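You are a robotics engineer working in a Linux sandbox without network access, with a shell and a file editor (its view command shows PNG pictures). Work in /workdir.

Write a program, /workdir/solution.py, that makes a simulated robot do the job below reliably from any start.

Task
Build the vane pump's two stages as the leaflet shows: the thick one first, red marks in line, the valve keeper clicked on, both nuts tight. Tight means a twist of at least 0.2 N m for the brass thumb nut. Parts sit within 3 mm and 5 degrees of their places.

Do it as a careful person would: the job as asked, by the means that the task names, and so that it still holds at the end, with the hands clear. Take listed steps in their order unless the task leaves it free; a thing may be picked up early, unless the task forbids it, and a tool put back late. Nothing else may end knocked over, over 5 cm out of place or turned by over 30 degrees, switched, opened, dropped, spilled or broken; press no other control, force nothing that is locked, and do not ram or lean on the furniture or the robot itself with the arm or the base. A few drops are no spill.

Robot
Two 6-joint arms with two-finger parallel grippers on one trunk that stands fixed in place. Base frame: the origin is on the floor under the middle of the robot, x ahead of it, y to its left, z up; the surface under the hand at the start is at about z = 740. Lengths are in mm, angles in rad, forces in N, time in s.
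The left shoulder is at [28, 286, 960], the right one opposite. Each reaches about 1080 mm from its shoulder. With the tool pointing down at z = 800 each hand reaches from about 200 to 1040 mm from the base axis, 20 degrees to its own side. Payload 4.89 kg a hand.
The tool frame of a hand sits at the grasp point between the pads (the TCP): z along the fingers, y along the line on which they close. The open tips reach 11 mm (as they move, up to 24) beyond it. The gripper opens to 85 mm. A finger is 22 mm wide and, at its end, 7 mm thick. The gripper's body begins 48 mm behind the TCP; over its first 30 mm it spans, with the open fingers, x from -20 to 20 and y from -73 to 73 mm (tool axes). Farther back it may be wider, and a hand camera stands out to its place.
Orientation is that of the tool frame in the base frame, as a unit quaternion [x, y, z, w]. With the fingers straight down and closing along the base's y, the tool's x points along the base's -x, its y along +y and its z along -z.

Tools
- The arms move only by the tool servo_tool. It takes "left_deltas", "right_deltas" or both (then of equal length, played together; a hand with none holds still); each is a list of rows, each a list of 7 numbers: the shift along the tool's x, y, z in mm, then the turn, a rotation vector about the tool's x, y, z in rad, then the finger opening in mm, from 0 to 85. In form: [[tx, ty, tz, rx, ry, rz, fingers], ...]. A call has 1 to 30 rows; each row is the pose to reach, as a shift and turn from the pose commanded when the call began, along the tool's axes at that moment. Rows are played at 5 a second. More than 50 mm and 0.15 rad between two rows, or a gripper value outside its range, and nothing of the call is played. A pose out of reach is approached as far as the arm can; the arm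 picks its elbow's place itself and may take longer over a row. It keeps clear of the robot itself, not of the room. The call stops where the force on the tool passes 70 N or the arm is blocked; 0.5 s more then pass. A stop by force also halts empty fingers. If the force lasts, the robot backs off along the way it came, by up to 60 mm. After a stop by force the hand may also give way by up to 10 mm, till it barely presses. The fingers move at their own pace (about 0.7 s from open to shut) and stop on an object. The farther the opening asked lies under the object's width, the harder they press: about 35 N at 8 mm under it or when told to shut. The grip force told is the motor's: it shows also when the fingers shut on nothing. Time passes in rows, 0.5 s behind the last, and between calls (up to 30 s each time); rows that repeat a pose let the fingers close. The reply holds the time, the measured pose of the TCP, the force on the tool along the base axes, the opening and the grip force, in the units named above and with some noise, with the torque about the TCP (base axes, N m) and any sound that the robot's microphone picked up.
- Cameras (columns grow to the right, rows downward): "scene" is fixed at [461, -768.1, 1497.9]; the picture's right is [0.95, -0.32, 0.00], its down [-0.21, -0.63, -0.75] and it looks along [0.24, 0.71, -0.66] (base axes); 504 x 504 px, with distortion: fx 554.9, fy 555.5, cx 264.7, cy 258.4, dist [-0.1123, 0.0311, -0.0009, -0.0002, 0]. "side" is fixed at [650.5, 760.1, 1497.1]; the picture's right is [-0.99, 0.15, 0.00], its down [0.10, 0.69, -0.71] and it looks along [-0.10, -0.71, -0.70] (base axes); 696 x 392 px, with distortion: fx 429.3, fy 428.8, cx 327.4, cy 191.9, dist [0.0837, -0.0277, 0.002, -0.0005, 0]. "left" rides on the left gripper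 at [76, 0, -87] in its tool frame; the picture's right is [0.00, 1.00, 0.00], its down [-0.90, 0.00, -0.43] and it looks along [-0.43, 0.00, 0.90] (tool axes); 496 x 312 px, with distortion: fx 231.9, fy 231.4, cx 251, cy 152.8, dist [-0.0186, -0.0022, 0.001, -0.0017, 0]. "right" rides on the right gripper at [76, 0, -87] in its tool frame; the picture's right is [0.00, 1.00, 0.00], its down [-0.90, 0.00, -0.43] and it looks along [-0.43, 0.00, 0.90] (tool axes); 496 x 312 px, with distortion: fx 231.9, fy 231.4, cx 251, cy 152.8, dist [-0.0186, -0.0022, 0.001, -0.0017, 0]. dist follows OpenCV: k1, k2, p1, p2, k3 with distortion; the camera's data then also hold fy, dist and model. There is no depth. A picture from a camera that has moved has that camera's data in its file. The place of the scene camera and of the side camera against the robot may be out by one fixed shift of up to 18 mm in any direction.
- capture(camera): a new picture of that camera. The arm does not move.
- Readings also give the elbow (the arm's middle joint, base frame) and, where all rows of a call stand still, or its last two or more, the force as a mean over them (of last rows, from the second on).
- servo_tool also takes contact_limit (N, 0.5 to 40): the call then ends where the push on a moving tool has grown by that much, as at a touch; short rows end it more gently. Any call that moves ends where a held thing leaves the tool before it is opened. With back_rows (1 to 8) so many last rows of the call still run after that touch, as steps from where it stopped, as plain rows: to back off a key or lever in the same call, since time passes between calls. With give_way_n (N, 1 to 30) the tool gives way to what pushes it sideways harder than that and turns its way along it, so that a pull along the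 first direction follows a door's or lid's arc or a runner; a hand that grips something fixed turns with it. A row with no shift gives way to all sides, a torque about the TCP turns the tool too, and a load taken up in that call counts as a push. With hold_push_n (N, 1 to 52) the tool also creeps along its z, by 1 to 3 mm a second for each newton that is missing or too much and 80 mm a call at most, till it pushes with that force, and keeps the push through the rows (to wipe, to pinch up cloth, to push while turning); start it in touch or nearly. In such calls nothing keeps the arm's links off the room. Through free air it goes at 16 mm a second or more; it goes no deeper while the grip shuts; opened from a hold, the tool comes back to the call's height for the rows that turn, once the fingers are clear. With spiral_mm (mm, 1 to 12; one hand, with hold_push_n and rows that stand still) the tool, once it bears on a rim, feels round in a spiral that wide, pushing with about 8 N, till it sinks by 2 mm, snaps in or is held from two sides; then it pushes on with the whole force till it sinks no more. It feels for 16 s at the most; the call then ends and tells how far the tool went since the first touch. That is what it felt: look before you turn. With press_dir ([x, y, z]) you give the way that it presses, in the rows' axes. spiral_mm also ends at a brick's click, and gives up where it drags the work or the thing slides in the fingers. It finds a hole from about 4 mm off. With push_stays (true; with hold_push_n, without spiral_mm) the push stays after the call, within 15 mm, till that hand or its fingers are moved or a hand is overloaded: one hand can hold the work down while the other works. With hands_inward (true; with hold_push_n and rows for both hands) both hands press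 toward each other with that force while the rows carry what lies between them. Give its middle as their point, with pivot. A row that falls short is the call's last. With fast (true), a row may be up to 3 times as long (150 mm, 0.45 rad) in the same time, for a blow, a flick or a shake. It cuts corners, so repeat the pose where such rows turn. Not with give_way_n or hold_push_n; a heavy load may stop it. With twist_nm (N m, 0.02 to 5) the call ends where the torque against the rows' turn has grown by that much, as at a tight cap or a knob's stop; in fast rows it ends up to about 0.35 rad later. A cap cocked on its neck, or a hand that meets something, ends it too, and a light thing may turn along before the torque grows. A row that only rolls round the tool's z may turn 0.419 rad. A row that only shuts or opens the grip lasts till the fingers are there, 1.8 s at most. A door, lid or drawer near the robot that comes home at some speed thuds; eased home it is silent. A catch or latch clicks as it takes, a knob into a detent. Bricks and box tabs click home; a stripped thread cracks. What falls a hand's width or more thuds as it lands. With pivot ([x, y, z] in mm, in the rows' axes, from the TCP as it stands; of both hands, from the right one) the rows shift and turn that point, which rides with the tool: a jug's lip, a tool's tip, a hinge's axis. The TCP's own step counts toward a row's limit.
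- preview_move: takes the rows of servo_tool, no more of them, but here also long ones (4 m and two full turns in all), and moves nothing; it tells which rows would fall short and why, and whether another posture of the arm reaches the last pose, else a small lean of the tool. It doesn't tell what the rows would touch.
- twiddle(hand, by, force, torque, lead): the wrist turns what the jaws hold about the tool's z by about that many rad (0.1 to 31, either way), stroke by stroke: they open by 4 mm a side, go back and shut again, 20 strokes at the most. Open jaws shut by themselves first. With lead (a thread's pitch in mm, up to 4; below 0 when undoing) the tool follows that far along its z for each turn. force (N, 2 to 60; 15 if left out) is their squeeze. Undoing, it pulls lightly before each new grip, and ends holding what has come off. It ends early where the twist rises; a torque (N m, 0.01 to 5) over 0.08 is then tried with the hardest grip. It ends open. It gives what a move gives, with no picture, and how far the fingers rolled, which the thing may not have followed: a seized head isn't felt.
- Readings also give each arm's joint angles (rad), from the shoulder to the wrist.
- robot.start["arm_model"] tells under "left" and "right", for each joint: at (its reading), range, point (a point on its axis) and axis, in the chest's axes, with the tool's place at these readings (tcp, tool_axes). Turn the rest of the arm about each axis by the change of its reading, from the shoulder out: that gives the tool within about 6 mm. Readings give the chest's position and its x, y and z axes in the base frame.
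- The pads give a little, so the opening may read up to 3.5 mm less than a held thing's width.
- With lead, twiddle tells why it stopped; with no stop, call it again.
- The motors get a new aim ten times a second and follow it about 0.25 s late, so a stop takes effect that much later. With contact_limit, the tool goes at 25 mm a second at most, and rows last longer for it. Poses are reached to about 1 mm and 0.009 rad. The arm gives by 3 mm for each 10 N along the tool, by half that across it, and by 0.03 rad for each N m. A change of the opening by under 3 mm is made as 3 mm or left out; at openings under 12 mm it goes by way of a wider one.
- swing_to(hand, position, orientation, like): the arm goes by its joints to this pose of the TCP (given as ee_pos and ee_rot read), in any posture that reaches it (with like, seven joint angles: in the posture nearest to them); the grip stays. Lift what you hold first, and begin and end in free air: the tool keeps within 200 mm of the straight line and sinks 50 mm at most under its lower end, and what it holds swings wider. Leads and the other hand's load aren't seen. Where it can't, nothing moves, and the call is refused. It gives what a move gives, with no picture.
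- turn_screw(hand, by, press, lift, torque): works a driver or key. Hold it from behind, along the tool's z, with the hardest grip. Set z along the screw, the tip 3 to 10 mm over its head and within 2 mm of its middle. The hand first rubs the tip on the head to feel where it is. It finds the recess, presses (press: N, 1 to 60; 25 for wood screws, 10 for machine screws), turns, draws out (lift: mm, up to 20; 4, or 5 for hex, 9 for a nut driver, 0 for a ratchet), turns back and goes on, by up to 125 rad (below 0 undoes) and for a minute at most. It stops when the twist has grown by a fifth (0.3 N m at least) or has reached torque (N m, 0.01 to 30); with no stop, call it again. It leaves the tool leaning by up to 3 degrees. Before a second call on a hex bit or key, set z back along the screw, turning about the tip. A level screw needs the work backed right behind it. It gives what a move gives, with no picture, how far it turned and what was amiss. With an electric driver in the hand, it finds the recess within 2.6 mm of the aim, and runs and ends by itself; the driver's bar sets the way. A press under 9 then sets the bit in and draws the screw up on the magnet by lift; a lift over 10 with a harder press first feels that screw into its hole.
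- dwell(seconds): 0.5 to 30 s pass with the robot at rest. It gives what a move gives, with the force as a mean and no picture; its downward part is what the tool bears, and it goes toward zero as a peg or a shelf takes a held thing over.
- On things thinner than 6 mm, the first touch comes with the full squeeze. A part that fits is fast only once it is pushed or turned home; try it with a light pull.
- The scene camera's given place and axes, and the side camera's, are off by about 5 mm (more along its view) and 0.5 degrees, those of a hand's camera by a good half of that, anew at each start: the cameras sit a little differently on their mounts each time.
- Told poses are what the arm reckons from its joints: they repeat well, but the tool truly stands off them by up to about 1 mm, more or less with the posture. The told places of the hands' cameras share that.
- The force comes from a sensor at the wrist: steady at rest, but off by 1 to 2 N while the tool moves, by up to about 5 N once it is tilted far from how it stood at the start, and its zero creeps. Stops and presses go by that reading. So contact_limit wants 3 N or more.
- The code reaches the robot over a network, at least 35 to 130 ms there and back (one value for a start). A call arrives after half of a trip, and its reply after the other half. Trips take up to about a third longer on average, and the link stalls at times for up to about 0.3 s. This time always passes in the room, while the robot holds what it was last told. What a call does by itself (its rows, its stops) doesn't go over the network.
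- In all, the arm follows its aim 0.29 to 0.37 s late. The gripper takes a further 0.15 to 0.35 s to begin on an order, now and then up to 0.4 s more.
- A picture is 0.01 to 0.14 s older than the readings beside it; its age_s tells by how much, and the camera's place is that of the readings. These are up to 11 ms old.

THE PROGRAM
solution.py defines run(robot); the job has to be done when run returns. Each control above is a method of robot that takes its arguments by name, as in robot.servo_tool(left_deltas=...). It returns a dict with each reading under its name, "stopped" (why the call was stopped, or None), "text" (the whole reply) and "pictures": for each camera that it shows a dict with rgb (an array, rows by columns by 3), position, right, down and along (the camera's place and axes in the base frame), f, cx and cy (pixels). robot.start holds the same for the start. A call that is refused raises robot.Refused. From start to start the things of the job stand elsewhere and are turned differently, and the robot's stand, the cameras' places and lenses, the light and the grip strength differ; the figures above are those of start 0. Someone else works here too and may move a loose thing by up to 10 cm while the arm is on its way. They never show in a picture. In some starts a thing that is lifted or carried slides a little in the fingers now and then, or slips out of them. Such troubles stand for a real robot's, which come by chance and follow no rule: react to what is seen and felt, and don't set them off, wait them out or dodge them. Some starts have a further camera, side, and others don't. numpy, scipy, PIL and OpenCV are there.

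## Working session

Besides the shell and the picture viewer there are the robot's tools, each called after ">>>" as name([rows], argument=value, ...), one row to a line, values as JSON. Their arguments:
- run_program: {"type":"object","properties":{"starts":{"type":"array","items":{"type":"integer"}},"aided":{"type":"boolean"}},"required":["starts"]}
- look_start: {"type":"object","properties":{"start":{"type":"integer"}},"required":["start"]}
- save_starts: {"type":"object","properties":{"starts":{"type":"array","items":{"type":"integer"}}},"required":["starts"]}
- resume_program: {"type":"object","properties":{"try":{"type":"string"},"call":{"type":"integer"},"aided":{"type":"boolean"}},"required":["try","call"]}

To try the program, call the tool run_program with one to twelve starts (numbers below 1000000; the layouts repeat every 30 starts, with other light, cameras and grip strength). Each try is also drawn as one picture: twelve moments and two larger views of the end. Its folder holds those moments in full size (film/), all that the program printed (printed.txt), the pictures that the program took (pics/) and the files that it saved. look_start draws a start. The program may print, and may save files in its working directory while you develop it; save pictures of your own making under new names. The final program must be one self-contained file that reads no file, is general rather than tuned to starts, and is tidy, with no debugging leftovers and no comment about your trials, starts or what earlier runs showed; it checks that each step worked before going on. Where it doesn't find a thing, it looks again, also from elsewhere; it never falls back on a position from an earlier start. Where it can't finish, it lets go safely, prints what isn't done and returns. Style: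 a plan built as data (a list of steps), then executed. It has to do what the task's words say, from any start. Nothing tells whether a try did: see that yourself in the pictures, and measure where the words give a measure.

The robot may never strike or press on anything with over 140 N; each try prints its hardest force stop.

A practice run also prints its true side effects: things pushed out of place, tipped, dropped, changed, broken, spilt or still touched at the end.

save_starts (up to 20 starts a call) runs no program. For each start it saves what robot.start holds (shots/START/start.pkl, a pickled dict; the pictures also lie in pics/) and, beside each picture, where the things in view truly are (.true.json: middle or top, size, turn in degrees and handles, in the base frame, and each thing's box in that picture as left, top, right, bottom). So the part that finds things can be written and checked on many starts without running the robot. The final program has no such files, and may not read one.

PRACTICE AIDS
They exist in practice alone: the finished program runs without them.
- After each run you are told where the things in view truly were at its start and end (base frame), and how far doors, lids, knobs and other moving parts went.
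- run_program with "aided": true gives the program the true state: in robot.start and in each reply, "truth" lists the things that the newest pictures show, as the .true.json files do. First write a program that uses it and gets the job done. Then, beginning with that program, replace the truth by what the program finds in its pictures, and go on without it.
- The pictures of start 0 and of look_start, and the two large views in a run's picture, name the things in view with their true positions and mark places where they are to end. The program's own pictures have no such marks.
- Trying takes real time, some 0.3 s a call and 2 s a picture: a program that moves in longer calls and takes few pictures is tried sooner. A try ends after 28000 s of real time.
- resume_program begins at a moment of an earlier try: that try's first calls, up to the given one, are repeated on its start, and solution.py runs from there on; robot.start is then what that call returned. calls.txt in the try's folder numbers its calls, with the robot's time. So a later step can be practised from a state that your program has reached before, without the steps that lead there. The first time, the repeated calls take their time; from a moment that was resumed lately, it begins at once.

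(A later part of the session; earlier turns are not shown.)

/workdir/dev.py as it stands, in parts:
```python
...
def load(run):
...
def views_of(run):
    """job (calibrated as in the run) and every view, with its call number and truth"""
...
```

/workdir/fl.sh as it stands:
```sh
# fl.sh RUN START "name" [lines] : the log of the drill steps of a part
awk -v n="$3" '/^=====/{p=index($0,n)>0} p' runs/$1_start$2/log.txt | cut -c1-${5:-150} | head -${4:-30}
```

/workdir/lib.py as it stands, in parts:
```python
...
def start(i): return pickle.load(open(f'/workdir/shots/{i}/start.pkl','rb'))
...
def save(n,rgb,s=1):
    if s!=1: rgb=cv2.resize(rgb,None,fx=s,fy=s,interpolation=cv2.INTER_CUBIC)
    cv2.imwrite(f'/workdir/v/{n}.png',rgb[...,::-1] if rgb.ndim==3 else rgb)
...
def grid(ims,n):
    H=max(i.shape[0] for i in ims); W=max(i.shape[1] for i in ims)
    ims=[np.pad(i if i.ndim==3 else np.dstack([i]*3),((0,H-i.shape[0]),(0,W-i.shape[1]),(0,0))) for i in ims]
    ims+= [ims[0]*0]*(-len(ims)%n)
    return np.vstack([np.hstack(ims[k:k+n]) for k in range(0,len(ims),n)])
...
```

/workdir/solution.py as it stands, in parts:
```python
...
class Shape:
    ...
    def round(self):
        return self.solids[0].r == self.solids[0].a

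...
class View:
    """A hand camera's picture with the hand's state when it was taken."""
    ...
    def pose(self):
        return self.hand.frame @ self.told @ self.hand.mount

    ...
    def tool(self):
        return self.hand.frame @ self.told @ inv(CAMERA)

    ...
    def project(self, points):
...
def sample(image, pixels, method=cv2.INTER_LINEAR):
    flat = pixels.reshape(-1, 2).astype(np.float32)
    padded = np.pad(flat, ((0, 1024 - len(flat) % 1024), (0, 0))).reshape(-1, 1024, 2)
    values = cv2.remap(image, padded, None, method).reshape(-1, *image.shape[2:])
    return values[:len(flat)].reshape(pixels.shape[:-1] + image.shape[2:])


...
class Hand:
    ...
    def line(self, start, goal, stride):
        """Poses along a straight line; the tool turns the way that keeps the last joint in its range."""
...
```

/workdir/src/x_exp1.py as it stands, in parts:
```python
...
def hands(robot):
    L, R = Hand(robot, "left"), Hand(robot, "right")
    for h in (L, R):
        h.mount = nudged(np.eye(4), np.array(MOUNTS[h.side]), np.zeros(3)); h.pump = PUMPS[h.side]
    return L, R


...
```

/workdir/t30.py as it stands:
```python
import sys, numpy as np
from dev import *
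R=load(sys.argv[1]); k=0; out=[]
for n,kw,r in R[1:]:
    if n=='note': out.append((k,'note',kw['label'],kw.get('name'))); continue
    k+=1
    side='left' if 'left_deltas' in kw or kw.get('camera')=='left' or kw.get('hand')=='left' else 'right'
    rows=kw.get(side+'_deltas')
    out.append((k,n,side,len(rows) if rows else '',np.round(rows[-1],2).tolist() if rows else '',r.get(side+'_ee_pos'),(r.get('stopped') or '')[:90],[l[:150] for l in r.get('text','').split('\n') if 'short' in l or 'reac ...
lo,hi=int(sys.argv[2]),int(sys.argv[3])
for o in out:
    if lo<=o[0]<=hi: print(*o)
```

>>> run_program(starts=[40,41,42,43,44,45,46,47,48,49,50,51], aided=false)

```text
start 40: the program ran to its end; ended at 1462 s after 553 calls; force stops 0; side effects: none; picture: runs/028_start40/film.png
truly, at the start (base frame, mm): thick stator middle [960.0, 387.0, 753.0], turned -135.0 degrees; thick rotor middle [845.0, 384.0, 753.0], turned 165.0 degrees; long vane middle [616.0, -114.0, 761.0], turned -87.0 degrees; long vane middle [618.0, -154.0, 761.0], turned -87.0 degrees; thin stator middle [812.0, 254.0, 749.0], turned -110.0 degrees; thin rotor middle [561.0, 347.0, 749.0], turned -141.0 degrees; short vane middle [584.0, 32.0, 749.0], turned 109.0 degrees; short vane middle [668.0, -342.0, 749.0], turned -161.0 degrees; black middle plate middle [884.0, 66.0, 745.0], turned -89.0 degrees; silver end plate middle [572.0, 200.0, 755.0], turned -99.0 degrees; exhaust valve middle [723.0, -202.0, 745.0], turned -89.0 degrees; inlet strainer middle [882.0, -105.0, 755.0], turned 137.0 degrees; blue oil baffle middle [799.0, -200.0, 756.0], turned -108.0 degrees; spacer sleeve middle [694.0, -300.0, 753.0], turned 75.0 degrees; spacer sleeve middle [869.0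, -22.0, 753.0], turned -117.0 degrees; valve keeper middle [629.0, -316.0, 746.0], turned 155.0 degrees
truly, at the end (base frame, mm): thick stator middle [771.0, 70.0, 781.0], turned -90.0 degrees; thick rotor middle [774.0, 70.0, 781.0], turned 88.0 degrees; long vane middle [774.0, 85.0, 781.0], turned 88.0 degrees; long vane middle [774.0, 55.0, 781.0], turned 90.0 degrees; thin stator middle [770.0, 71.0, 813.0], turned -90.0 degrees; thin rotor middle [774.0, 70.0, 813.0], turned 90.0 degrees; short vane middle [774.0, 56.0, 813.0], turned 90.0 degrees; short vane middle [773.0, 84.0, 813.0], turned -90.0 degrees; black middle plate middle [771.0, 70.0, 799.0], turned -90.0 degrees; silver end plate middle [769.0, 70.0, 837.0], turned -90.0 degrees; exhaust valve middle [753.0, 69.0, 839.0], turned -1.0 degrees; inlet strainer middle [770.0, -12.0, 765.0], turned -161.0 degrees; blue oil baffle middle [770.0, 70.0, 862.0], turned -90.0 degrees; spacer sleeve middle [770.0, 34.0, 847.0], turned 107.0 degrees; spacer sleeve middle [770.0, 106.0, 847.0], turned -114.0 degrees; valve keeper middle [753.0, 70.0, 851.0], turned -146.0 degrees
The pump is built.

start 41: the program ran to its end; ended at 1602 s after 641 calls; force stops 0; side effects: none; picture: runs/028_start41/film.png
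truly, at the start (base frame, mm): thick stator middle [775.0, 264.0, 753.0], turned -99.0 degrees; thick rotor middle [735.0, 369.0, 753.0], turned -53.0 degrees; long vane middle [671.0, -160.0, 761.0], turned -102.0 degrees; long vane middle [663.0, -199.0, 761.0], turned -102.0 degrees; thin stator middle [662.0, 163.0, 749.0], turned 10.0 degrees; thin rotor middle [899.0, 248.0, 749.0], turned -40.0 degrees; short vane middle [594.0, -106.0, 749.0], turned 110.0 degrees; short vane middle [555.0, -161.0, 749.0], turned 4.0 degrees; black middle plate middle [647.0, -11.0, 745.0], turned -61.0 degrees; silver end plate middle [602.0, 295.0, 755.0], turned 115.0 degrees; exhaust valve middle [884.0, -366.0, 745.0], turned -156.0 degrees; inlet strainer middle [724.0, -414.0, 755.0], turned 4.0 degrees; blue oil baffle middle [798.0, -213.0, 756.0], turned -115.0 degrees; spacer sleeve middle [906.0, -77.0, 753.0], turned 63.0 degrees; spacer sleeve middle [913.0, 68.0, 753.0], turned -77.0 degrees; valve keeper middle [666.0, -334.0, 746.0], turned 154.0 degrees
truly, at the end (base frame, mm): thick stator middle [770.0, 20.0, 781.0], turned -90.0 degrees; thick rotor middle [773.0, 20.0, 781.0], turned -91.0 degrees; long vane middle [773.0, 5.0, 781.0], turned 90.0 degrees; long vane middle [774.0, 34.0, 781.0], turned 90.0 degrees; thin stator middle [769.0, 21.0, 813.0], turned -90.0 degrees; thin rotor middle [773.0, 20.0, 813.0], turned -91.0 degrees; black middle plate middle [770.0, 21.0, 799.0], turned -90.0 degrees; silver end plate middle [769.0, 20.0, 837.0], turned -90.0 degrees; exhaust valve middle [753.0, 20.0, 839.0], turned -64.0 degrees; inlet strainer middle [770.0, -62.0, 765.0], turned 95.0 degrees; blue oil baffle middle [771.0, 20.0, 862.0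], turned -90.0 degrees; spacer sleeve middle [770.0, -15.0, 847.0], turned 3.0 degrees; spacer sleeve middle [769.0, 56.0, 847.0], turned -47.0 degrees; brass thumb nut middle [770.0, 56.0, 872.0], turned -144.0 degrees; brass thumb nut middle [770.0, -16.0, 872.0], turned -136.0 degrees; blue vial middle [660.0, -500.0, 777.0], turned -90.0 degrees
The pump is built.

start 42: the program ran to its end; ended at 1429 s after 554 calls; force stops 0; side effects: none; picture: runs/028_start42/film.png
truly, at the start (base frame, mm): thick stator middle [667.0, 241.0, 753.0], turned -56.0 degrees; thick rotor middle [526.0, 247.0, 753.0], turned 100.0 degrees; long vane middle [431.0, -131.0, 761.0], turned -93.0 degrees; long vane middle [429.0, -171.0, 761.0], turned -93.0 degrees; thin stator middle [405.0, 418.0, 749.0], turned 76.0 degrees; thin rotor middle [424.0, 167.0, 749.0], turned -84.0 degrees; short vane middle [554.0, -40.0, 759.0], turned -128.0 degrees; short vane middle [489.0, -267.0, 749.0], turned -96.0 degrees; black middle plate middle [434.0, 260.0, 745.0], turned -16.0 degrees; silver end plate middle [596.0, 371.0, 755.0], turned -164.0 degrees; exhaust valve middle [444.0, 66.0, 745.0], turned -51.0 degrees; inlet strainer middle [557.0, -330.0, 755.0], turned -14.0 degrees; blue oil baffle middle [541.0, -236.0, 756.0], turned -94.0 degrees; spacer sleeve middle [366.0, 146.0, 753.0], turned -119.0 degrees; spacer sleeve middle [492.0, -102.0, 753.0], turned -57.0 degrees; valve keeper middle [345.0, -40.0, 746.0], turned 137.0 degrees
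truly, at the end (base frame, mm): thick stator middle [571.0, 70.0, 781.0], turned -90.0 degrees; thick rotor middle [574.0, 70.0, 781.0], turned -90.0 degrees; long vane middle [574.0, 86.0, 781.0], turned 90.0 degrees; long vane middle [574.0, 55.0, 781.0], turned 90.0 degrees; thin stator middle [570.0, 69.0, 813.0], turned -90.0 degrees; thin rotor middle [573.0, 70.0, 813.0], turned 90.0 degrees; short vane middle [573.0, 85.0, 813.0], turned 90.0 degrees; short vane middle [573.0, 54.0, 813.0], turned 83.0 degrees; black middle plate middle [570.0, 69.0, 799.0], turned -91.0 degrees; silver end plate middle [569.0, 70.0, 837.0], turned -90.0 degrees; exhaust valve middle [553.0, 70.0, 839.0], turned -112.0 degrees; inlet strainer middle [570.0, -12.0, 765.0], turned 104.0 degrees; blue oil baffle middle [570.0, 69.0, 862.0], turned 90.0 degrees; spacer sleeve middle [569.0, 34.0, 847.0], turned -179.0 degrees; spacer sleeve middle [570.0, 106.0, 847.0], turned 8.0 degrees; valve keeper middle [553.0, 70.0, 851.0], turned -162.0 degrees
The pump is built.

start 43: the program ran to its end; ended at 1609 s after 725 calls; force stops 0; side effects: none; picture: runs/028_start43/film.png
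truly, at the start (base frame, mm): thick stator middle [646.0, 126.0, 753.0], turned -28.0 degrees; thick rotor middle [911.0, 355.0, 753.0], turned 65.0 degrees; long vane middle [651.0, -86.0, 761.0], turned -88.0 degrees; long vane middle [652.0, -126.0, 761.0], turned -88.0 degrees; thin stator middle [819.0, 331.0, 749.0], turned 167.0 degrees; thin rotor middle [776.0, 450.0, 749.0], turned 167.0 degrees; short vane middle [720.0, -53.0, 749.0], turned 12.0 degrees; short vane middle [743.0, 34.0, 759.0], turned -108.0 degrees; black middle plate middle [696.0, 369.0, 745.0], turned -99.0 degrees; silver end plate middle [591.0, 429.0, 755.0], turned 36.0 degrees; exhaust valve middle [883.0, 252.0, 745.0], turned 32.0 degrees; inlet strainer middle [675.0, 20.0, 755.0], turned 80.0 degrees; blue oil baffle middle [803.0, -154.0, 756.0], turned -57.0 degrees; spacer sleeve middle [730.0, -312.0, 753.0], turned -95.0 degrees; spacer sleeve middle [896.0, 146.0, 753.0], turned 42.0 degrees; valve keeper middle [604.0, 52.0, 746.0], turned 83.0 degrees
truly, at the end (base frame, mm): thick stator middle [770.0, 120.0, 781.0], turned -90.0 degrees; thick rotor middle [773.0, 121.0, 781.0], turned -90.0 degrees; long vane middle [773.0, 135.0, 781.0], turned -90.0 degrees; long vane middle [774.0, 106.0, 781.0], turned -89.0 degrees; thin stator middle [770.0, 121.0, 813.0], turned -90.0 degrees; thin rotor middle [774.0, 121.0, 813.0], turned 90.0 degrees; short vane middle [774.0, 107.0, 813.0], turned -90.0 degrees; black middle plate middle [770.0, 120.0, 799.0], turned -90.0 degrees; silver end plate middle [770.0, 120.0, 837.0], turned -90.0 degrees; exhaust valve middle [755.0, 119.0, 839.0], turned -36.0 degrees; inlet strainer middle [675.0, 20.0, 755.0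], turned 80.0 degrees; blue oil baffle middle [770.0, 119.0, 862.0], turned 90.0 degrees; spacer sleeve middle [769.0, 84.0, 847.0], turned -67.0 degrees; spacer sleeve middle [769.0, 156.0, 847.0], turned 42.0 degrees; valve keeper middle [754.0, 120.0, 851.0], turned 80.0 degrees; brass thumb nut middle [770.0, 84.0, 872.0], turned 37.0 degrees
Stopped: a thumb nut did not get tight. Not fitted: thumb nut, inlet strainer.

start 44: the program ran to its end; ended at 1971 s after 772 calls; force stops 0; side effects: none; picture: runs/028_start44/film.png
truly, at the start (base frame, mm): thick stator middle [644.0, 407.0, 753.0], turned 72.0 degrees; thick rotor middle [786.0, 483.0, 753.0], turned 83.0 degrees; long vane middle [625.0, -16.0, 761.0], turned -77.0 degrees; long vane middle [634.0, -55.0, 761.0], turned -77.0 degrees; thin stator middle [638.0, 302.0, 749.0], turned -174.0 degrees; thin rotor middle [729.0, 446.0, 749.0], turned 105.0 degrees; short vane middle [834.0, 91.0, 749.0], turned 8.0 degrees; short vane middle [600.0, 118.0, 749.0], turned 143.0 degrees; black middle plate middle [551.0, 187.0, 745.0], turned 89.0 degrees; silver end plate middle [537.0, 505.0, 755.0], turned 55.0 degrees; exhaust valve middle [811.0, 252.0, 745.0], turned -123.0 degrees; inlet strainer middle [618.0, 216.0, 755.0], turned 61.0 degrees; blue oil baffle middle [749.0, -95.0, 756.0], turned -79.0 degrees; spacer sleeve middle [582.0, -208.0, 753.0], turned 125.0 degrees; spacer sleeve middle [635.0, 174.0, 753.0], turned -78.0 degrees; valve keeper middle [842.0, -8.0, 746.0], turned -140.0 degrees
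truly, at the end (base frame, mm): thick stator middle [720.0, 170.0, 781.0], turned -90.0 degrees; thick rotor middle [723.0, 171.0, 781.0], turned -90.0 degrees; long vane middle [723.0, 185.0, 781.0], turned -90.0 degrees; long vane middle [724.0, 157.0, 781.0], turned -90.0 degrees; thin stator middle [720.0, 170.0, 813.0], turned -90.0 degrees; thin rotor middle [723.0, 171.0, 813.0], turned -90.0 degrees; short vane middle [723.0, 185.0, 813.0], turned 91.0 degrees; short vane middle [723.0, 156.0, 813.0], turned -90.0 degrees; black middle plate middle [721.0, 170.0, 799.0], turned -90.0 degrees; silver end plate middle [719.0, 170.0, 837.0], turned -90.0 degrees; exhaust valve middle [703.0, 170.0, 839.0], turned -178.0 degrees; inlet strainer middle [720.0, 88.0, 765.0], turned 122.0 degrees; blue oil baffle middle [720.0, 169.0, 862.0], turned 90.0 degrees; spacer sleeve middle [720.0, 134.0, 847.0], turned 156.0 degrees; spacer sleeve middle [719.0, 206.0, 847.0], turned -48.0 degrees; valve keeper middle [703.0, 170.0, 851.0], turned -140.0 degrees
The pump is built.

start 45: the program ran to its end; ended at 1423 s after 557 calls; force stops 0; side effects: none; picture: runs/028_start45/film.png
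truly, at the start (base frame, mm): thick stator middle [674.0, 220.0, 753.0], turned 115.0 degrees; thick rotor middle [602.0, 463.0, 753.0], turned -125.0 degrees; long vane middle [427.0, 23.0, 761.0], turned -94.0 degrees; long vane middle [424.0, -16.0, 761.0], turned -94.0 degrees; thin stator middle [464.0, 321.0, 749.0], turned 133.0 degrees; thin rotor middle [522.0, 515.0, 749.0], turned 135.0 degrees; short vane middle [579.0, -46.0, 749.0], turned -178.0 degrees; short vane middle [362.0, -140.0, 749.0], turned -154.0 degrees; black middle plate middle [419.0, 128.0, 745.0], turned 24.0 degrees; silver end plate middle [403.0, 453.0, 755.0], turned -143.0 degrees; exhaust valve middle [662.0, 49.0, 745.0], turned 52.0 degrees; inlet strainer middle [348.0, -103.0, 755.0], turned -22.0 degrees; blue oil baffle middle [677.0, -148.0, 756.0], turned -107.0 degrees; spacer sleeve middle [424.0, 211.0, 753.0], turned -134.0 degrees; spacer sleeve middle [557.0, -259.0, 753.0], turned 118.0 degrees; valve keeper middle [501.0, -62.0, 746.0], turned 138.0 degrees
truly, at the end (base frame, mm): thick stator middle [570.0, 120.0, 781.0], turned -90.0 degrees; thick rotor middle [574.0, 120.0, 781.0], turned 90.0 degrees; long vane middle [573.0, 135.0, 781.0], turned 93.0 degrees; long vane middle [573.0, 105.0, 781.0], turned 91.0 degrees; thin stator middle [570.0, 120.0, 813.0], turned -90.0 degrees; thin rotor middle [574.0, 120.0, 813.0], turned -90.0 degrees; short vane middle [574.0, 106.0, 813.0], turned -91.0 degrees; black middle plate middle [570.0, 120.0, 799.0], turned -90.0 degrees; silver end plate middle [569.0, 120.0, 837.0], turned -90.0 degrees; exhaust valve middle [553.0, 120.0, 839.0], turned 82.0 degrees; inlet strainer middle [570.0, 38.0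, 765.0], turned 63.0 degrees; blue oil baffle middle [570.0, 120.0, 862.0], turned -90.0 degrees; spacer sleeve middle [569.0, 84.0, 847.0], turned 154.0 degrees; spacer sleeve middle [570.0, 156.0, 847.0], turned -152.0 degrees; valve keeper middle [553.0, 120.0, 851.0], turned 167.0 degrees; brass thumb nut middle [570.0, 156.0, 872.0], turned 40.0 degrees
The pump is built.

start 46: the program ran to its end; ended at 1428 s after 545 calls; force stops 0; side effects: none; picture: runs/028_start46/film.png
truly, at the start (base frame, mm): thick stator middle [865.0, 372.0, 753.0], turned 45.0 degrees; thick rotor middle [751.0, 417.0, 753.0], turned 7.0 degrees; long vane middle [550.0, -136.0, 761.0], turned -90.0 degrees; long vane middle [549.0, -176.0, 761.0], turned -90.0 degrees; thin stator middle [683.0, 326.0, 749.0], turned 38.0 degrees; thin rotor middle [514.0, 265.0, 749.0], turned 134.0 degrees; short vane middle [574.0, -322.0, 749.0], turned 49.0 degrees; short vane middle [554.0, 70.0, 749.0], turned -91.0 degrees; black middle plate middle [529.0, 166.0, 745.0], turned 19.0 degrees; silver end plate middle [518.0, 354.0, 755.0], turned -11.0 degrees; exhaust valve middle [767.0, 99.0, 745.0], turned -144.0 degrees; inlet strainer middle [700.0, -99.0, 755.0], turned 121.0 degrees; blue oil baffle middle [675.0, -197.0, 756.0], turned -128.0 degrees; spacer sleeve middle [494.0, -101.0, 753.0], turned -120.0 degrees; spacer sleeve middle [501.0, 20.0, 753.0], turned 99.0 degrees; valve keeper middle [775.0, -44.0, 746.0], turned 157.0 degrees
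truly, at the end (base frame, mm): thick stator middle [670.0, 69.0, 781.0], turned -90.0 degrees; thick rotor middle [673.0, 70.0, 781.0], turned -89.0 degrees; long vane middle [673.0, 84.0, 781.0], turned 93.0 degrees; long vane middle [674.0, 56.0, 781.0], turned 94.0 degrees; thin stator middle [670.0, 69.0, 813.0], turned -90.0 degrees; thin rotor middle [673.0, 70.0, 813.0], turned 90.0 degrees; short vane middle [673.0, 54.0, 813.0], turned 88.0 degrees; short vane middle [674.0, 84.0, 813.0], turned -90.0 degrees; black middle plate middle [671.0, 70.0, 799.0], turned -90.0 degrees; silver end plate middle [669.0, 70.0, 837.0], turned -90.0 degrees; exhaust valve middle [653.0, 70.0, 839.0], turned -54.0 degrees; inlet strainer middle [669.0, -13.0, 765.0], turned -149.0 degrees; blue oil baffle middle [670.0, 70.0, 862.0], turned -90.0 degrees; spacer sleeve middle [670.0, 106.0, 847.0], turned -90.0 degrees; spacer sleeve middle [669.0, 34.0, 847.0], turned 100.0 degrees; valve keeper middle [653.0, 70.0, 851.0], turned 157.0 degrees
The pump is built.

start 47: the program ran to its end; ended at 1684 s after 662 calls; force stops 0; side effects: none; picture: runs/028_start47/film.png
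truly, at the start (base frame, mm): thick stator middle [900.0, 259.0, 753.0], turned 59.0 degrees; thick rotor middle [852.0, 35.0, 753.0], turned -22.0 degrees; long vane middle [570.0, -267.0, 761.0], turned -66.0 degrees; long vane middle [587.0, -304.0, 761.0], turned -66.0 degrees; thin stator middle [609.0, 22.0, 749.0], turned 13.0 degrees; thin rotor middle [516.0, 225.0, 749.0], turned -7.0 degrees; short vane middle [868.0, -66.0, 749.0], turned 51.0 degrees; short vane middle [550.0, -66.0, 749.0], turned -29.0 degrees; black middle plate middle [739.0, 188.0, 745.0], turned 7.0 degrees; silver end plate middle [620.0, 315.0, 755.0], turned 150.0 degrees; exhaust valve middle [709.0, -242.0, 745.0], turned 138.0 degrees; inlet strainer middle [598.0, -183.0, 755.0], turned -115.0 degrees; blue oil baffle middle [805.0, -278.0, 756.0], turned -106.0 degrees; spacer sleeve middle [713.0, 119.0, 753.0], turned -10.0 degrees; spacer sleeve middle [860.0, -149.0, 753.0], turned -178.0 degrees; valve keeper middle [621.0, -48.0, 746.0], turned -64.0 degrees
truly, at the end (base frame, mm): thick stator middle [721.0, -30.0, 781.0], turned -90.0 degrees; thick rotor middle [724.0, -30.0, 781.0], turned -87.0 degrees; long vane middle [724.0, -45.0, 781.0], turned 91.0 degrees; long vane middle [722.0, -16.0, 781.0], turned 92.0 degrees; thin stator middle [720.0, -30.0, 813.0], turned -90.0 degrees; thin rotor middle [723.0, -30.0, 813.0], turned 92.0 degrees; short vane middle [723.0, -14.0, 813.0], turned 95.0 degrees; black middle plate middle [720.0, -29.0, 799.0], turned -90.0 degrees; silver end plate middle [719.0, -30.0, 837.0], turned -90.0 degrees; exhaust valve middle [703.0, -31.0, 839.0], turned -133.0 degrees; inlet strainer middle [719.0, -112.0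, 765.0], turned -12.0 degrees; blue oil baffle middle [720.0, -30.0, 862.0], turned -90.0 degrees; spacer sleeve middle [719.0, -66.0, 847.0], turned -40.0 degrees; spacer sleeve middle [720.0, 6.0, 847.0], turned -158.0 degrees; valve keeper middle [703.0, -30.0, 851.0], turned -68.0 degrees; brass thumb nut middle [720.0, -66.0, 872.0], turned 18.0 degrees
The pump is built.

start 48: the program ran to its end; ended at 1462 s after 567 calls; force stops 0; side effects: none; picture: runs/028_start48/film.png
truly, at the start (base frame, mm): thick stator middle [781.0, 116.0, 753.0], turned 99.0 degrees; thick rotor middle [604.0, 280.0, 753.0], turned 113.0 degrees; long vane middle [543.0, -201.0, 761.0], turned -124.0 degrees; long vane middle [521.0, -234.0, 761.0], turned -124.0 degrees; thin stator middle [503.0, -12.0, 749.0], turned -86.0 degrees; thin rotor middle [767.0, 233.0, 749.0], turned 83.0 degrees; short vane middle [648.0, -36.0, 759.0], turned -140.0 degrees; short vane middle [437.0, 20.0, 749.0], turned -85.0 degrees; black middle plate middle [535.0, 149.0, 745.0], turned 59.0 degrees; silver end plate middle [489.0, 264.0, 755.0], turned -160.0 degrees; exhaust valve middle [579.0, -38.0, 745.0], turned -44.0 degrees; inlet strainer middle [610.0, -223.0, 755.0], turned 81.0 degrees; blue oil baffle middle [773.0, -226.0, 756.0], turned -60.0 degrees; spacer sleeve middle [447.0, -14.0, 753.0], turned -7.0 degrees; spacer sleeve middle [769.0, -49.0, 753.0], turned 89.0 degrees; valve keeper middle [726.0, -376.0, 746.0], turned -81.0 degrees
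truly, at the end (base frame, mm): thick stator middle [670.0, 21.0, 781.0], turned -90.0 degrees; thick rotor middle [674.0, 20.0, 781.0], turned -90.0 degrees; long vane middle [674.0, 35.0, 781.0], turned -90.0 degrees; long vane middle [674.0, 6.0, 781.0], turned -90.0 degrees; thin stator middle [670.0, 20.0, 813.0], turned -90.0 degrees; thin rotor middle [673.0, 21.0, 813.0], turned -90.0 degrees; short vane middle [673.0, 35.0, 813.0], turned -90.0 degrees; short vane middle [674.0, 7.0, 813.0], turned -90.0 degrees; black middle plate middle [670.0, 20.0, 799.0], turned -90.0 degrees; silver end plate middle [669.0, 20.0, 837.0], turned -90.0 degrees; exhaust valve middle [653.0, 20.0, 839.0], turned 17.0 degrees; inlet strainer middle [670.0, -62.0, 765.0], turned 169.0 degrees; blue oil baffle middle [670.0, 20.0, 862.0], turned 90.0 degrees; spacer sleeve middle [669.0, -16.0, 847.0], turned 23.0 degrees; spacer sleeve middle [670.0, 56.0, 847.0], turned 66.0 degrees; valve keeper middle [653.0, 20.0, 851.0], turned -50.0 degrees
The pump is built.

start 49: the program ran to its end; ended at 1999 s after 847 calls; force stops 0; side effects: none; picture: runs/028_start49/film.png
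truly, at the start (base frame, mm): thick stator middle [723.0, 254.0, 753.0], turned 99.0 degrees; thick rotor middle [629.0, 425.0, 753.0], turned -128.0 degrees; long vane middle [553.0, -176.0, 761.0], turned -89.0 degrees; long vane middle [554.0, -216.0, 761.0], turned -89.0 degrees; thin stator middle [502.0, 426.0, 749.0], turned 74.0 degrees; thin rotor middle [608.0, 237.0, 749.0], turned 41.0 degrees; short vane middle [386.0, -14.0, 746.0], turned -58.0 degrees; short vane middle [464.0, -86.0, 749.0], turned 75.0 degrees; black middle plate middle [446.0, -21.0, 745.0], turned 14.0 degrees; silver end plate middle [456.0, 298.0, 755.0], turned 110.0 degrees; exhaust valve middle [473.0, -330.0, 745.0], turned 171.0 degrees; inlet strainer middle [583.0, -425.0, 755.0], turned -20.0 degrees; blue oil baffle middle [656.0, -140.0, 756.0], turned -107.0 degrees; spacer sleeve middle [663.0, 206.0, 753.0], turned 60.0 degrees; spacer sleeve middle [714.0, -53.0, 753.0], turned -21.0 degrees; valve keeper middle [687.0, -249.0, 746.0], turned -68.0 degrees
truly, at the end (base frame, mm): thick stator middle [620.0, 69.0, 781.0], turned -90.0 degrees; long vane middle [623.0, 85.0, 781.0], turned 87.0 degrees; long vane middle [623.0, 54.0, 781.0], turned 89.0 degrees; thin stator middle [620.0, 70.0, 813.0], turned -90.0 degrees; thin rotor middle [624.0, 70.0, 813.0], turned -91.0 degrees; short vane middle [624.0, 84.0, 813.0], turned 90.0 degrees; short vane middle [623.0, 56.0, 813.0], turned -91.0 degrees; black middle plate middle [620.0, 71.0, 799.0], turned -90.0 degrees; silver end plate middle [619.0, 70.0, 837.0], turned -90.0 degrees; exhaust valve middle [603.0, 70.0, 839.0], turned -34.0 degrees; inlet strainer middle [583.0, -425.0, 755.0], turned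 -20.0 degrees; blue oil baffle middle [620.0, 69.0, 862.0], turned -90.0 degrees; spacer sleeve middle [620.0, 34.0, 847.0], turned 66.0 degrees; spacer sleeve middle [620.0, 106.0, 847.0], turned -21.0 degrees; valve keeper middle [603.0, 70.0, 851.0], turned -36.0 degrees; brass thumb nut middle [620.0, 106.0, 872.0], turned 23.0 degrees
Stopped: no inlet strainer was found. Not fitted: inlet strainer.

start 50: the program ran to its end; ended at 1590 s after 665 calls; force stops 0; side effects: none; picture: runs/028_start50/film.png
truly, at the start (base frame, mm): thick stator middle [715.0, 207.0, 753.0], turned -65.0 degrees; thick rotor middle [604.0, 368.0, 753.0], turned 43.0 degrees; long vane middle [446.0, -116.0, 761.0], turned -80.0 degrees; long vane middle [453.0, -155.0, 761.0], turned -80.0 degrees; thin stator middle [592.0, 218.0, 749.0], turned -84.0 degrees; thin rotor middle [720.0, 365.0, 749.0], turned 48.0 degrees; short vane middle [717.0, -89.0, 749.0], turned -167.0 degrees; short vane middle [535.0, -320.0, 749.0], turned -51.0 degrees; black middle plate middle [486.0, 342.0, 745.0], turned -12.0 degrees; silver end plate middle [475.0, 39.0, 755.0], turned 4.0 degrees; exhaust valve middle [715.0, -229.0, 745.0], turned -159.0 degrees; inlet strainer middle [812.0, -253.0, 755.0], turned -176.0 degrees; blue oil baffle middle [579.0, -240.0, 756.0], turned -84.0 degrees; spacer sleeve middle [426.0, -323.0, 753.0], turned 106.0 degrees; spacer sleeve middle [775.0, 86.0, 753.0], turned 91.0 degrees; valve keeper middle [714.0, -190.0, 746.0], turned 2.0 degrees
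truly, at the end (base frame, mm): thick stator middle [621.0, 20.0, 781.0], turned -90.0 degrees; thick rotor middle [623.0, 20.0, 781.0], turned -91.0 degrees; long vane middle [623.0, 5.0, 781.0], turned 87.0 degrees; long vane middle [623.0, 34.0, 781.0], turned 87.0 degrees; thin stator middle [620.0, 19.0, 813.0], turned -90.0 degrees; thin rotor middle [624.0, 20.0, 813.0], turned -90.0 degrees; short vane middle [624.0, 34.0, 813.0], turned 90.0 degrees; black middle plate middle [620.0, 21.0, 799.0], turned -90.0 degrees; silver end plate middle [619.0, 20.0, 837.0], turned -90.0 degrees; exhaust valve middle [603.0, 19.0, 839.0], turned -41.0 degrees; inlet strainer middle [619.0, -62.0, 765.0], turned -147.0 degrees; blue oil baffle middle [620.0, 19.0, 862.0], turned 90.0 degrees; spacer sleeve middle [620.0, 56.0, 847.0], turned 114.0 degrees; spacer sleeve middle [619.0, -16.0, 847.0], turned 90.0 degrees; valve keeper middle [603.0, 20.0, 851.0], turned 32.0 degrees; brass thumb nut middle [620.0, 56.0, 872.0], turned -54.0 degrees
The pump is built.

start 51: the program ran to its end; ended at 1608 s after 635 calls; force stops 0; side effects: none; picture: runs/028_start51/film.png
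truly, at the start (base frame, mm): thick stator middle [846.0, 179.0, 753.0], turned -93.0 degrees; thick rotor middle [909.0, 301.0, 753.0], turned -66.0 degrees; long vane middle [660.0, -225.0, 761.0], turned -93.0 degrees; long vane middle [658.0, -265.0, 761.0], turned -93.0 degrees; thin stator middle [783.0, 344.0, 749.0], turned 114.0 degrees; thin rotor middle [650.0, 237.0, 749.0], turned -40.0 degrees; short vane middle [760.0, -325.0, 749.0], turned 5.0 degrees; short vane middle [574.0, -378.0, 749.0], turned -17.0 degrees; black middle plate middle [646.0, -58.0, 745.0], turned -177.0 degrees; silver end plate middle [643.0, 333.0, 755.0], turned 30.0 degrees; exhaust valve middle [784.0, -160.0, 745.0], turned 96.0 degrees; inlet strainer middle [873.0, -373.0, 755.0], turned 81.0 degrees; blue oil baffle middle [882.0, -237.0, 756.0], turned -88.0 degrees; spacer sleeve middle [658.0, 68.0, 753.0], turned -59.0 degrees; spacer sleeve middle [754.0, -206.0, 753.0], turned -110.0 degrees; valve keeper middle [744.0, -142.0, 746.0], turned 116.0 degrees
truly, at the end (base frame, mm): thick stator middle [770.0, 20.0, 781.0], turned -90.0 degrees; thick rotor middle [773.0, 20.0, 781.0], turned -90.0 degrees; long vane middle [773.0, 4.0, 781.0], turned 90.0 degrees; thin stator middle [770.0, 20.0, 813.0], turned -90.0 degrees; thin rotor middle [773.0, 20.0, 813.0], turned 90.0 degrees; black middle plate middle [770.0, 20.0, 799.0], turned -90.0 degrees; silver end plate middle [769.0, 20.0, 837.0], turned -90.0 degrees; exhaust valve middle [753.0, 20.0, 839.0], turned -176.0 degrees; inlet strainer middle [770.0, -63.0, 765.0], turned 168.0 degrees; blue oil baffle middle [770.0, 20.0, 862.0], turned 90.0 degrees; spacer sleeve middle [770.0, 56.0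, 847.0], turned -59.0 degrees; spacer sleeve middle [770.0, -16.0, 847.0], turned -79.0 degrees; valve keeper middle [753.0, 20.0, 851.0], turned -155.0 degrees; brass thumb nut middle [770.0, -16.0, 872.0], turned 28.0 degrees; brass thumb nut middle [770.0, 56.0, 872.0], turned 133.0 degrees; blue vial middle [660.0, -500.0, 777.0], turned -90.0 degrees
The pump is built.
```

```bash
cd /workdir; sh fl.sh 028 43 "thumb nut" 70 200; echo; sh fl.sh 028 49 "strainer" 40 200; head -1 runs/028_start49/log.txt
```

```text
===== thumb nut call 651
inspect thumb nut 0.82 0 [577.4, -84.7, 748.5] lead 0.46 
hold right -0.4 seat width 25.5 tool [-0.0, 0.0, 29.4] [0.0, 0.0, -1.0]
hover 0.81 [0.0, -0.3, 0.0]
descent [0.0, 0.0, 0.0] [-0.3, -0.4, -0.4]
grip 25.9 dz 0.0 40.4 [-0.5, -0.4, -0.2]
gauge [-1.0, 0.0, 1.1] [-0.0, 0.3, -0.0] 0.56 
gauge [-0.1, -0.0, 0.2] [-0.0, -0.0, -0.0] 0.56 
lower True [0.4, -0.2, -0.9] [1.0, -0.5, 0.0] []
placed 2 [0.3, 0.0, 0.3] 0.8 
twiddle 0.3 17.802 None [770.1, 84.2, 896.1] []
twiddle 0.3 15.708 None [769.1, 84.7, 894.7] []
twiddle 0.3 4.974 the twist at the wrist rose to the torque asked for [770.1, 84.2, 894.3] []
twiddle 0.4 0.0 the twist at the wrist rose to the torque asked for [770.3, 84.2, 894.4] []
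placed 2 [0.7, 0.1, -0.4] 0.71 
===== thumb nut call 686
inspect thumb nut 0.82 0 [728.2, -106.6, 748.4] lead 0.44 
hold right 4.6 seat width 25.5 tool [-4.9, 0.0, 31.1] [0.2, 0.0, -0.98]
hover 0.76 [-0.0, -0.4, 0.0]
descent [0.0, 0.0, 0.0] [-0.3, 0.5, -0.8]
grip 25.2 dz 0.0 39.6 [-0.3, 0.5, -0.7]
gauge [-1.3, -0.0, 0.3] [-0.0, 0.7, -0.0] 0.63 
gauge [-0.3, -0.0, 0.6] [0.0, 0.8, 0.0] 0.55 
lower True [0.5, -0.2, -1.0] [1.0, -0.3, 0.8] []
placed 2 [0.1, -0.2, 0.3] 0.74 
twiddle 0.3 0.0 the jaws are shut, and hold nothing [758.1, 153.9, 920.5] []
twiddle 0.3 0.0 the jaws are shut, and hold nothing [758.2, 153.9, 920.5] []
twiddle 0.3 0.0 the jaws are shut, and hold nothing [758.1, 153.9, 920.5] []
twiddle 0.3 0.0 the jaws are shut, and hold nothing [758.1, 153.9, 920.6] []
twiddle 0.3 0.0 the jaws are shut, and hold nothing [758.2, 153.9, 920.5] []
twiddle 0.3 0.0 the jaws are shut, and hold nothing [758.1, 153.9, 920.6] []
twiddle 0.3 0.0 the jaws are shut, and hold nothing [758.1, 153.9, 920.5] []
twiddle 0.3 0.0 the jaws are shut, and hold nothing [758.2, 153.9, 920.5] []

===== inlet strainer call 784
seek False [] ['TRUE', []]
seek True [] ['TRUE', []]
holders [[554.3, -235.4, 740.0], [655.2, -139.1, 740.0]] 17
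```

```bash
cd /workdir; grep -h "^twiddle 0.4" runs/028_*/log.txt | awk '{print $3, $4}' | tr '\n' ';'; echo; for s in 41 44 47 49 50 51; do echo "## $s"; grep -E "^(=====|SLIPPED|seek|NO HOLD|IN THE|descent stopped|  !)" runs/028_start$s/log.txt | awk '/^=====/{h=$0;next}{if(h)print h; h=""; print}' | cut -c1-170; done
```

```text
0.995 None;0.611 the;0.0 the;0.716 the;0.995 None;0.785 the;0.0 the;0.0 the;0.122 the;0.0 the;0.0 the;0.0 the;0.192 the;0.995 None;0.0 the;0.0 the;0.122 the;0.0 the;0.0 the;0.0 the;0.105 the;0.0 the;0.995 None;
## 41
===== valve keeper call 362
  ! 391 None ['heard: snap']
===== oil baffle call 444
  ! 460 stopped in row 13 (right hand): the held thing left the tool; the commanded pose is now the measured one []
SLIPPED [770.1, 20.5, 911.2]
seek False [[[837.1, -42.4, 742.2], 0.46, 0], [[835.5, -42.1, 751.9], 0.35, 0], [[835.0, -42.6, 755.7], 0.28, 0]] ['TRUE', []]
## 44
===== thin rotor call 229
  ! 244 stopped in row 23 (left hand): the held thing left the tool; the commanded pose is now the measured one ['heard: thud']
SLIPPED [726.5, 267.2, 923.7]
seek False [[[953.4, 580.3, 757.9], 0.38, 90], [[770.1, 206.0, 767.8], 0.33, 90]] ['TRUE', []]
===== short vane call 367
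  ! 380 stopped in row 5 (left hand): the held thing left the tool; the commanded pose is now the measured one []
SLIPPED [833.2, 91.2, 800.4]
===== end plate call 437
  ! 452 stopped in row 18 (left hand): the held thing left the tool; the commanded pose is now the measured one []
SLIPPED [666.3, 272.3, 912.8]
seek False [[[655.4, 299.5, 755.8], 0.34, 0]] ['TRUE', []]
===== valve keeper call 562
  ! 592 None ['heard: snap']
## 47
===== thin rotor call 230
  ! 245 stopped in row 15 (left hand): the held thing left the tool; the commanded pose is now the measured one ['heard: thud']
SLIPPED [703.9, -9.4, 923.2]
seek False [[[611.1, 29.5, 748.7], 0.65, 0], [[752.8, -40.4, 757.9], 0.64, 90], [[364.6, 446.7, 757.9], 0.39, 90], [[362.9, 412.0, 757.9], 0.34, 90]] ['TRUE', []]
===== valve keeper call 435
  ! 473 None ['heard: snap']
## 49
===== thick stator call 54
seek False [[[693.6, 337.7, 752.7], 0.71, 0]] ['TRUE', []]
===== short vane call 338
  ! 353 stopped in row 5 (right hand): the held thing left the tool; the commanded pose is now the measured one []
SLIPPED [388.9, -15.8, 819.0]
seek False [[[445.1, -37.4, 748.8], 0.48, 0]] ['TRUE', []]
  ! 409 stopped in row 8 (right hand): the held thing left the tool; the commanded pose is now the measured one []
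SLIPPED [519.5, 10.9, 821.9]
seek False [[[487.6, -8.6, 748.9], 0.55, 0]] ['TRUE', []]
===== exhaust valve call 502
  ! 518 stopped in row 4 (right hand): the held thing left the tool; the commanded pose is now the measured one []
SLIPPED [494.0, -266.3, 815.6]
===== valve keeper call 552
  ! 581 None ['heard: snap']
===== thumb nut call 658
  ! 673 stopped in row 7 (right hand): the held thing left the tool; the commanded pose is now the measured one []
SLIPPED [532.4, -133.4, 818.6]
seek False [[[500.3, -191.7, 748.1], 0.81, 0]] ['TRUE', []]
===== inlet strainer call 784
seek False [] ['TRUE', []]
seek True [] ['TRUE', []]
## 50
===== thin stator call 185
  ! 202 stopped in row 4 (left hand): the held thing left the tool; the commanded pose is now the measured one []
SLIPPED [599.8, 161.9, 833.2]
===== end plate call 317
seek False [[[492.4, 119.9, 746.4], 0.74, 0]] ['TRUE', []]
===== valve keeper call 418
  ! 447 None ['heard: snap']
===== spacer sleeve call 448
  ! 461 stopped in row 5 (right hand): the held thing left the tool; the commanded pose is now the measured one []
SLIPPED [426.5, -322.5, 801.5]
## 51
===== thin rotor call 235
  ! 250 stopped in row 6 (left hand): the held thing left the tool; the commanded pose is now the measured one []
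SLIPPED [710.9, 129.7, 846.3]
seek False [[[601.6, 145.9, 749.2], 0.75, 0], [[801.7, 12.8, 757.9], 0.63, 90]] ['TRUE', []]
===== valve keeper call 430
  ! 459 None ['heard: snap']
```

```bash
cd /workdir; python t30.py 028_start43 703 716 | cut -c1-330; python - <<'E'
import glob,re,numpy as np
from lib import truth
# extent of loose parts relative to the pump
from dev import *
import solution as S
job,V=views_of('028_start49')
print(job.pump.pose.round(2))
ims=[]
for v in V[10:24]:
    pass
sv=[v for v in V if v.hand.side=='right'][5:14]
for v in sv: print(v.n,v.tool[:3,3].round())
x0,y0=job.pump.pose[:2,3]
G=np.stack(np.meshgrid(np.arange(x0+330,x0-330,-1.),np.arange(y0-350,y0-800,-1.),[745.],indexing='ij'),-1)[:,:,0]
out=[]
for v in sv[-2:]+[S.View(job.hands[1],job.robot.start['pictures']['right'])]:
    im=S.sample(v.rgb,v.project(G)).copy()
    for k in (488,520): cv2.line(im,(k-350,0),(k-350,999),(255,0,0),1)
    out.append(im)
save('film',grid(out,3))
E
```

```text
703 servo_tool right 2 [1.89, -0.17, 8.24, 0.0, -0.02, -0.0, 16.5] [762.8, 156.3, 914.2]  []
704 servo_tool right 5 [3.13, 0.0, 13.65, -0.0, -0.0, -0.0, 16.5] [764.1, 156.3, 901.5] stopped in row 5 (right hand): the force on the tool changed by as much as was asked; the  []
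705 servo_tool right 3 [-0.0, 0.0, 0.0, -0.0, -0.0, -0.0, 32.8] [764.1, 156.3, 901.5]  []
706 servo_tool right 4 [-7.18, 0.06, -31.18, -0.0, -0.0, -0.0, 32.8] [763.9, 156.2, 933.4]  []
706 note placed thumb nut
707 servo_tool right 8 [51.76, 0.25, -56.44, 0.0, 0.23, -0.0, 85.0] [700.8, 156.3, 977.5]  []
708 capture right   None  []
709 servo_tool right 9 [-21.12, -50.36, 0.95, -0.0, 0.0, -0.8, 85.0] [721.5, 106.0, 976.0]  []
710 capture right   None  []
711 servo_tool right 14 [-70.25, 0.02, 50.75, -0.0, -0.0, 0.8, 35.5] [757.5, 150.2, 924.4]  ['right hand out of reach, approached as far as the arm can: row 11 (row 11: joint 3 at its end (1 is at the shoulder); short by 14.0 mm and 0.07 rad)']
712 servo_tool right 3 [-0.25, 0.23, -40.0, 0.0, 0.0, 0.0, 35.5] [757.1, 149.8, 934.1]  ['right hand out of reach, approached as far as the arm can: row 1 (row 1: joint 3 at its end (1 is at the shoulder); short by 10.0 mm and 0.0 rad)']
713 servo_tool right 10 [-14.26, 5.59, 8.92, 0.01, 0.01, 0.07, 35.5] [754.0, 154.3, 924.2]  ['right hand out of reach, approached as far as the arm can: row 7 (row 7: joint 3 at its end (1 is at the shoulder); short by 17.0 mm and 0.017 rad)']
714 servo_tool right 3 [-0.16, -0.0, -40.0, 0.0, -0.0, -0.0, 35.5] [753.2, 153.5, 934.4]  ['right hand out of reach, approached as far as the arm can: row 1 (row 1: joint 3 at its end (1 is at the shoulder); short by 10.0 mm and 0.0 rad)']
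715 servo_tool right 9 [-17.54, 2.63, 34.24, 0.0, 0.01, 0.01, 35.5] [758.2, 153.9, 921.4]  ['right hand out of reach, approached as far as the arm can: row 4 (row 4: joint 3 at its end (1 is at the shoulder); short by 5.0 mm and 0.0 rad)']
716 twiddle right   [758.1, 153.9, 921.4] the jaws are shut, and hold nothing []
[[ -0.     1.     0.   619.67]
 [ -1.    -0.     0.    70.64]
 [  0.     0.     1.   740.  ]
 [  0.     0.     0.     1.  ]]
14 [419.  11. 934.]
16 [560.  11. 935.]
18 [699.  11. 935.]
20 [ 700. -169.  935.]
22 [ 560. -169.  935.]
24 [ 419. -169.  935.]
26 [ 421. -349.  935.]
28 [ 560. -349.  935.]
30 [ 700. -350.  935.]
```

View /workdir/v/film.png

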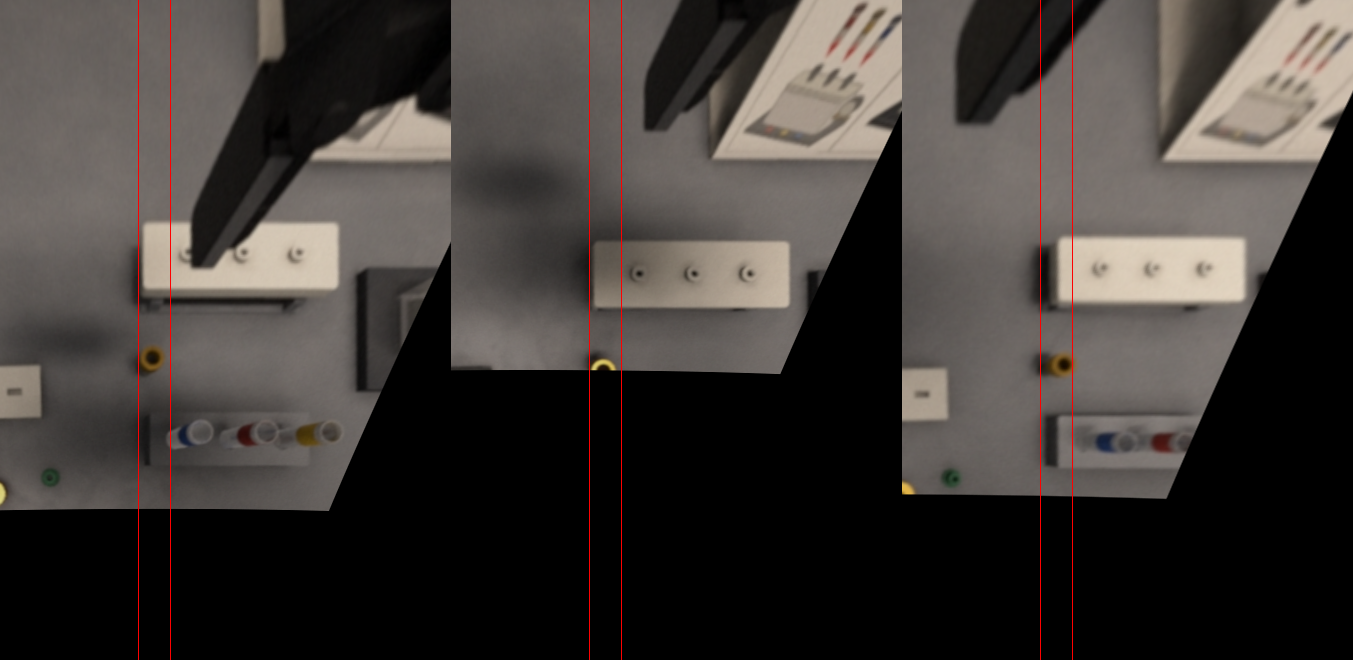

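```bash
cd /workdir; cat > t44.py <<'E'
# vane poses in the pump over time, from aided runs
import sys,glob,pickle,numpy as np
def stream(d):
    with open(d+'/rec.pkl','rb') as f:
        while True:
            try: yield pickle.load(f)
            except Exception: return
w=lambda a:(a-90+90)%180-90
for run in sys.argv[1:]:
  for d in sorted(glob.glob(f'runs/{run}_*')):
    H={}; k=0; rot={}
    for n,kw,r in stream(d):
        if n=='note': continue
        k+=1
        T=r.get('truth') or []
        for t in T:
            if 'rotor' in t['name'] and t['centre'][2] in (781,813): rot[t['centre'][2]]=t
        for t in T:
            z=t['centre'][2]; z0=781 if 'long' in t['name'] else 813
            if 'vane' in t['name'] and 'block' not in t['name'] and abs(z-z0)<=1 and z0 in rot and abs(t['centre'][0]-rot[z0]['centre'][0])<3:
                key=(t['name'][:5],int(np.sign(t['centre'][1]-rot[z0]['centre'][1])))
                v=(int(w(t['yaw'])),int(w(rot[z0]['yaw'])),t['tilt'])
                L=H.setdefault(key,[])
                if not L or L[-1]!=v: L.append(v)
    if H: print(d[5:],*[f"{k[0][0]}{'+' if k[1]>0 else '-'} "+'>'.join(f"{a}/{b}"+(f"t{c}" if c>1 else '') for a,b,c in (L if len(L)<5 else L[:2]+L[-2:])) for k,L in H.items()],sep='   ')
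E
python t44.py 017 018 019 020 022 023
```

```text
017_start0   l- -1/-1>-1/0   l+ 0/0   s- 1/2>1/1   s+ 4/1
017_start1   l- 0/0   l+ -2/0   s- 0/-1   s+ 2/-1
017_start2   l- 0/1>0/2   l+ 6/2   s- 3/0>2/0   s+ 0/0
018_start11   l- -2/-1>-1/0>0/2   l+ 4/2   s- 0/-1>0/0   s+ 0/0
018_start12   l- -3/0   l+ -2/0   s- -3/-1
018_start3   l- 2/0>1/0   l+ 0/0   s- -4/-5>-2/0   s+ 0/0
018_start4   l- -2/0
018_start5   l- -2/-1
018_start7   l- 0/0   l+ 0/0   s- 1/0   s+ 0/0
018_start8   l- -1/1>-1/0   l+ 1/0   s- 0/0   s+ 2/0
018_start9   l- 0/0>-1/-1   l+ 0/-1   s- 0/0   s+ 2/0
019_start12   l- -1/-1>-2/0>-1/0   l+ -1/0   s- 0/0   s+ 0/0
019_start19   l- 0/0>0/-2   l+ -4/-2   s- -5/-1>-3/0   s+ 0/0
019_start4   l- -2/0
019_start5   l- 0/0   l+ -1/0   s- 0/0   s+ -2/0
019_start7   l- 0/1>0/0   l+ 0/0   s- 0/1>1/1   s+ 0/1
022_start15   l- 1/0>-1/-3t3>-1/0t4>-1/0
022_start23   l- 0/0>0/-1   l+ 0/-1   s- -2/0   s+ 0/0
022_start24   l- -1/0>-1/-1>-1/2>0/2   l+ 4/2   s- -3/0
022_start25   l- -2/-1>-2/0   l+ -1/0
022_start27   l- 0/0>0/-1   l+ 0/-1t180   s- 1/0>0/0   s+ 0/0
023_start1   l- -2/0   l+ 0/0   s- 0/0   s+ -1/0t180
023_start15   l- 0/0   l+ 0/0
023_start2   l- 0/0   l+ 0/0t180   s- -4/-1>-3/0   s+ 1/0
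023_start25   l- -4/-1   l+ 0/-1   s- 0/-1   s+ -1/-1
023_start29   l- 0/0   l+ 1/0   s- 0/0>1/1   s+ 0/1t180
023_start3   l- 1/0>0/0   l+ 0/0   s- 0/0>0/-1   s+ 0/0t180>-1/-1t180
```

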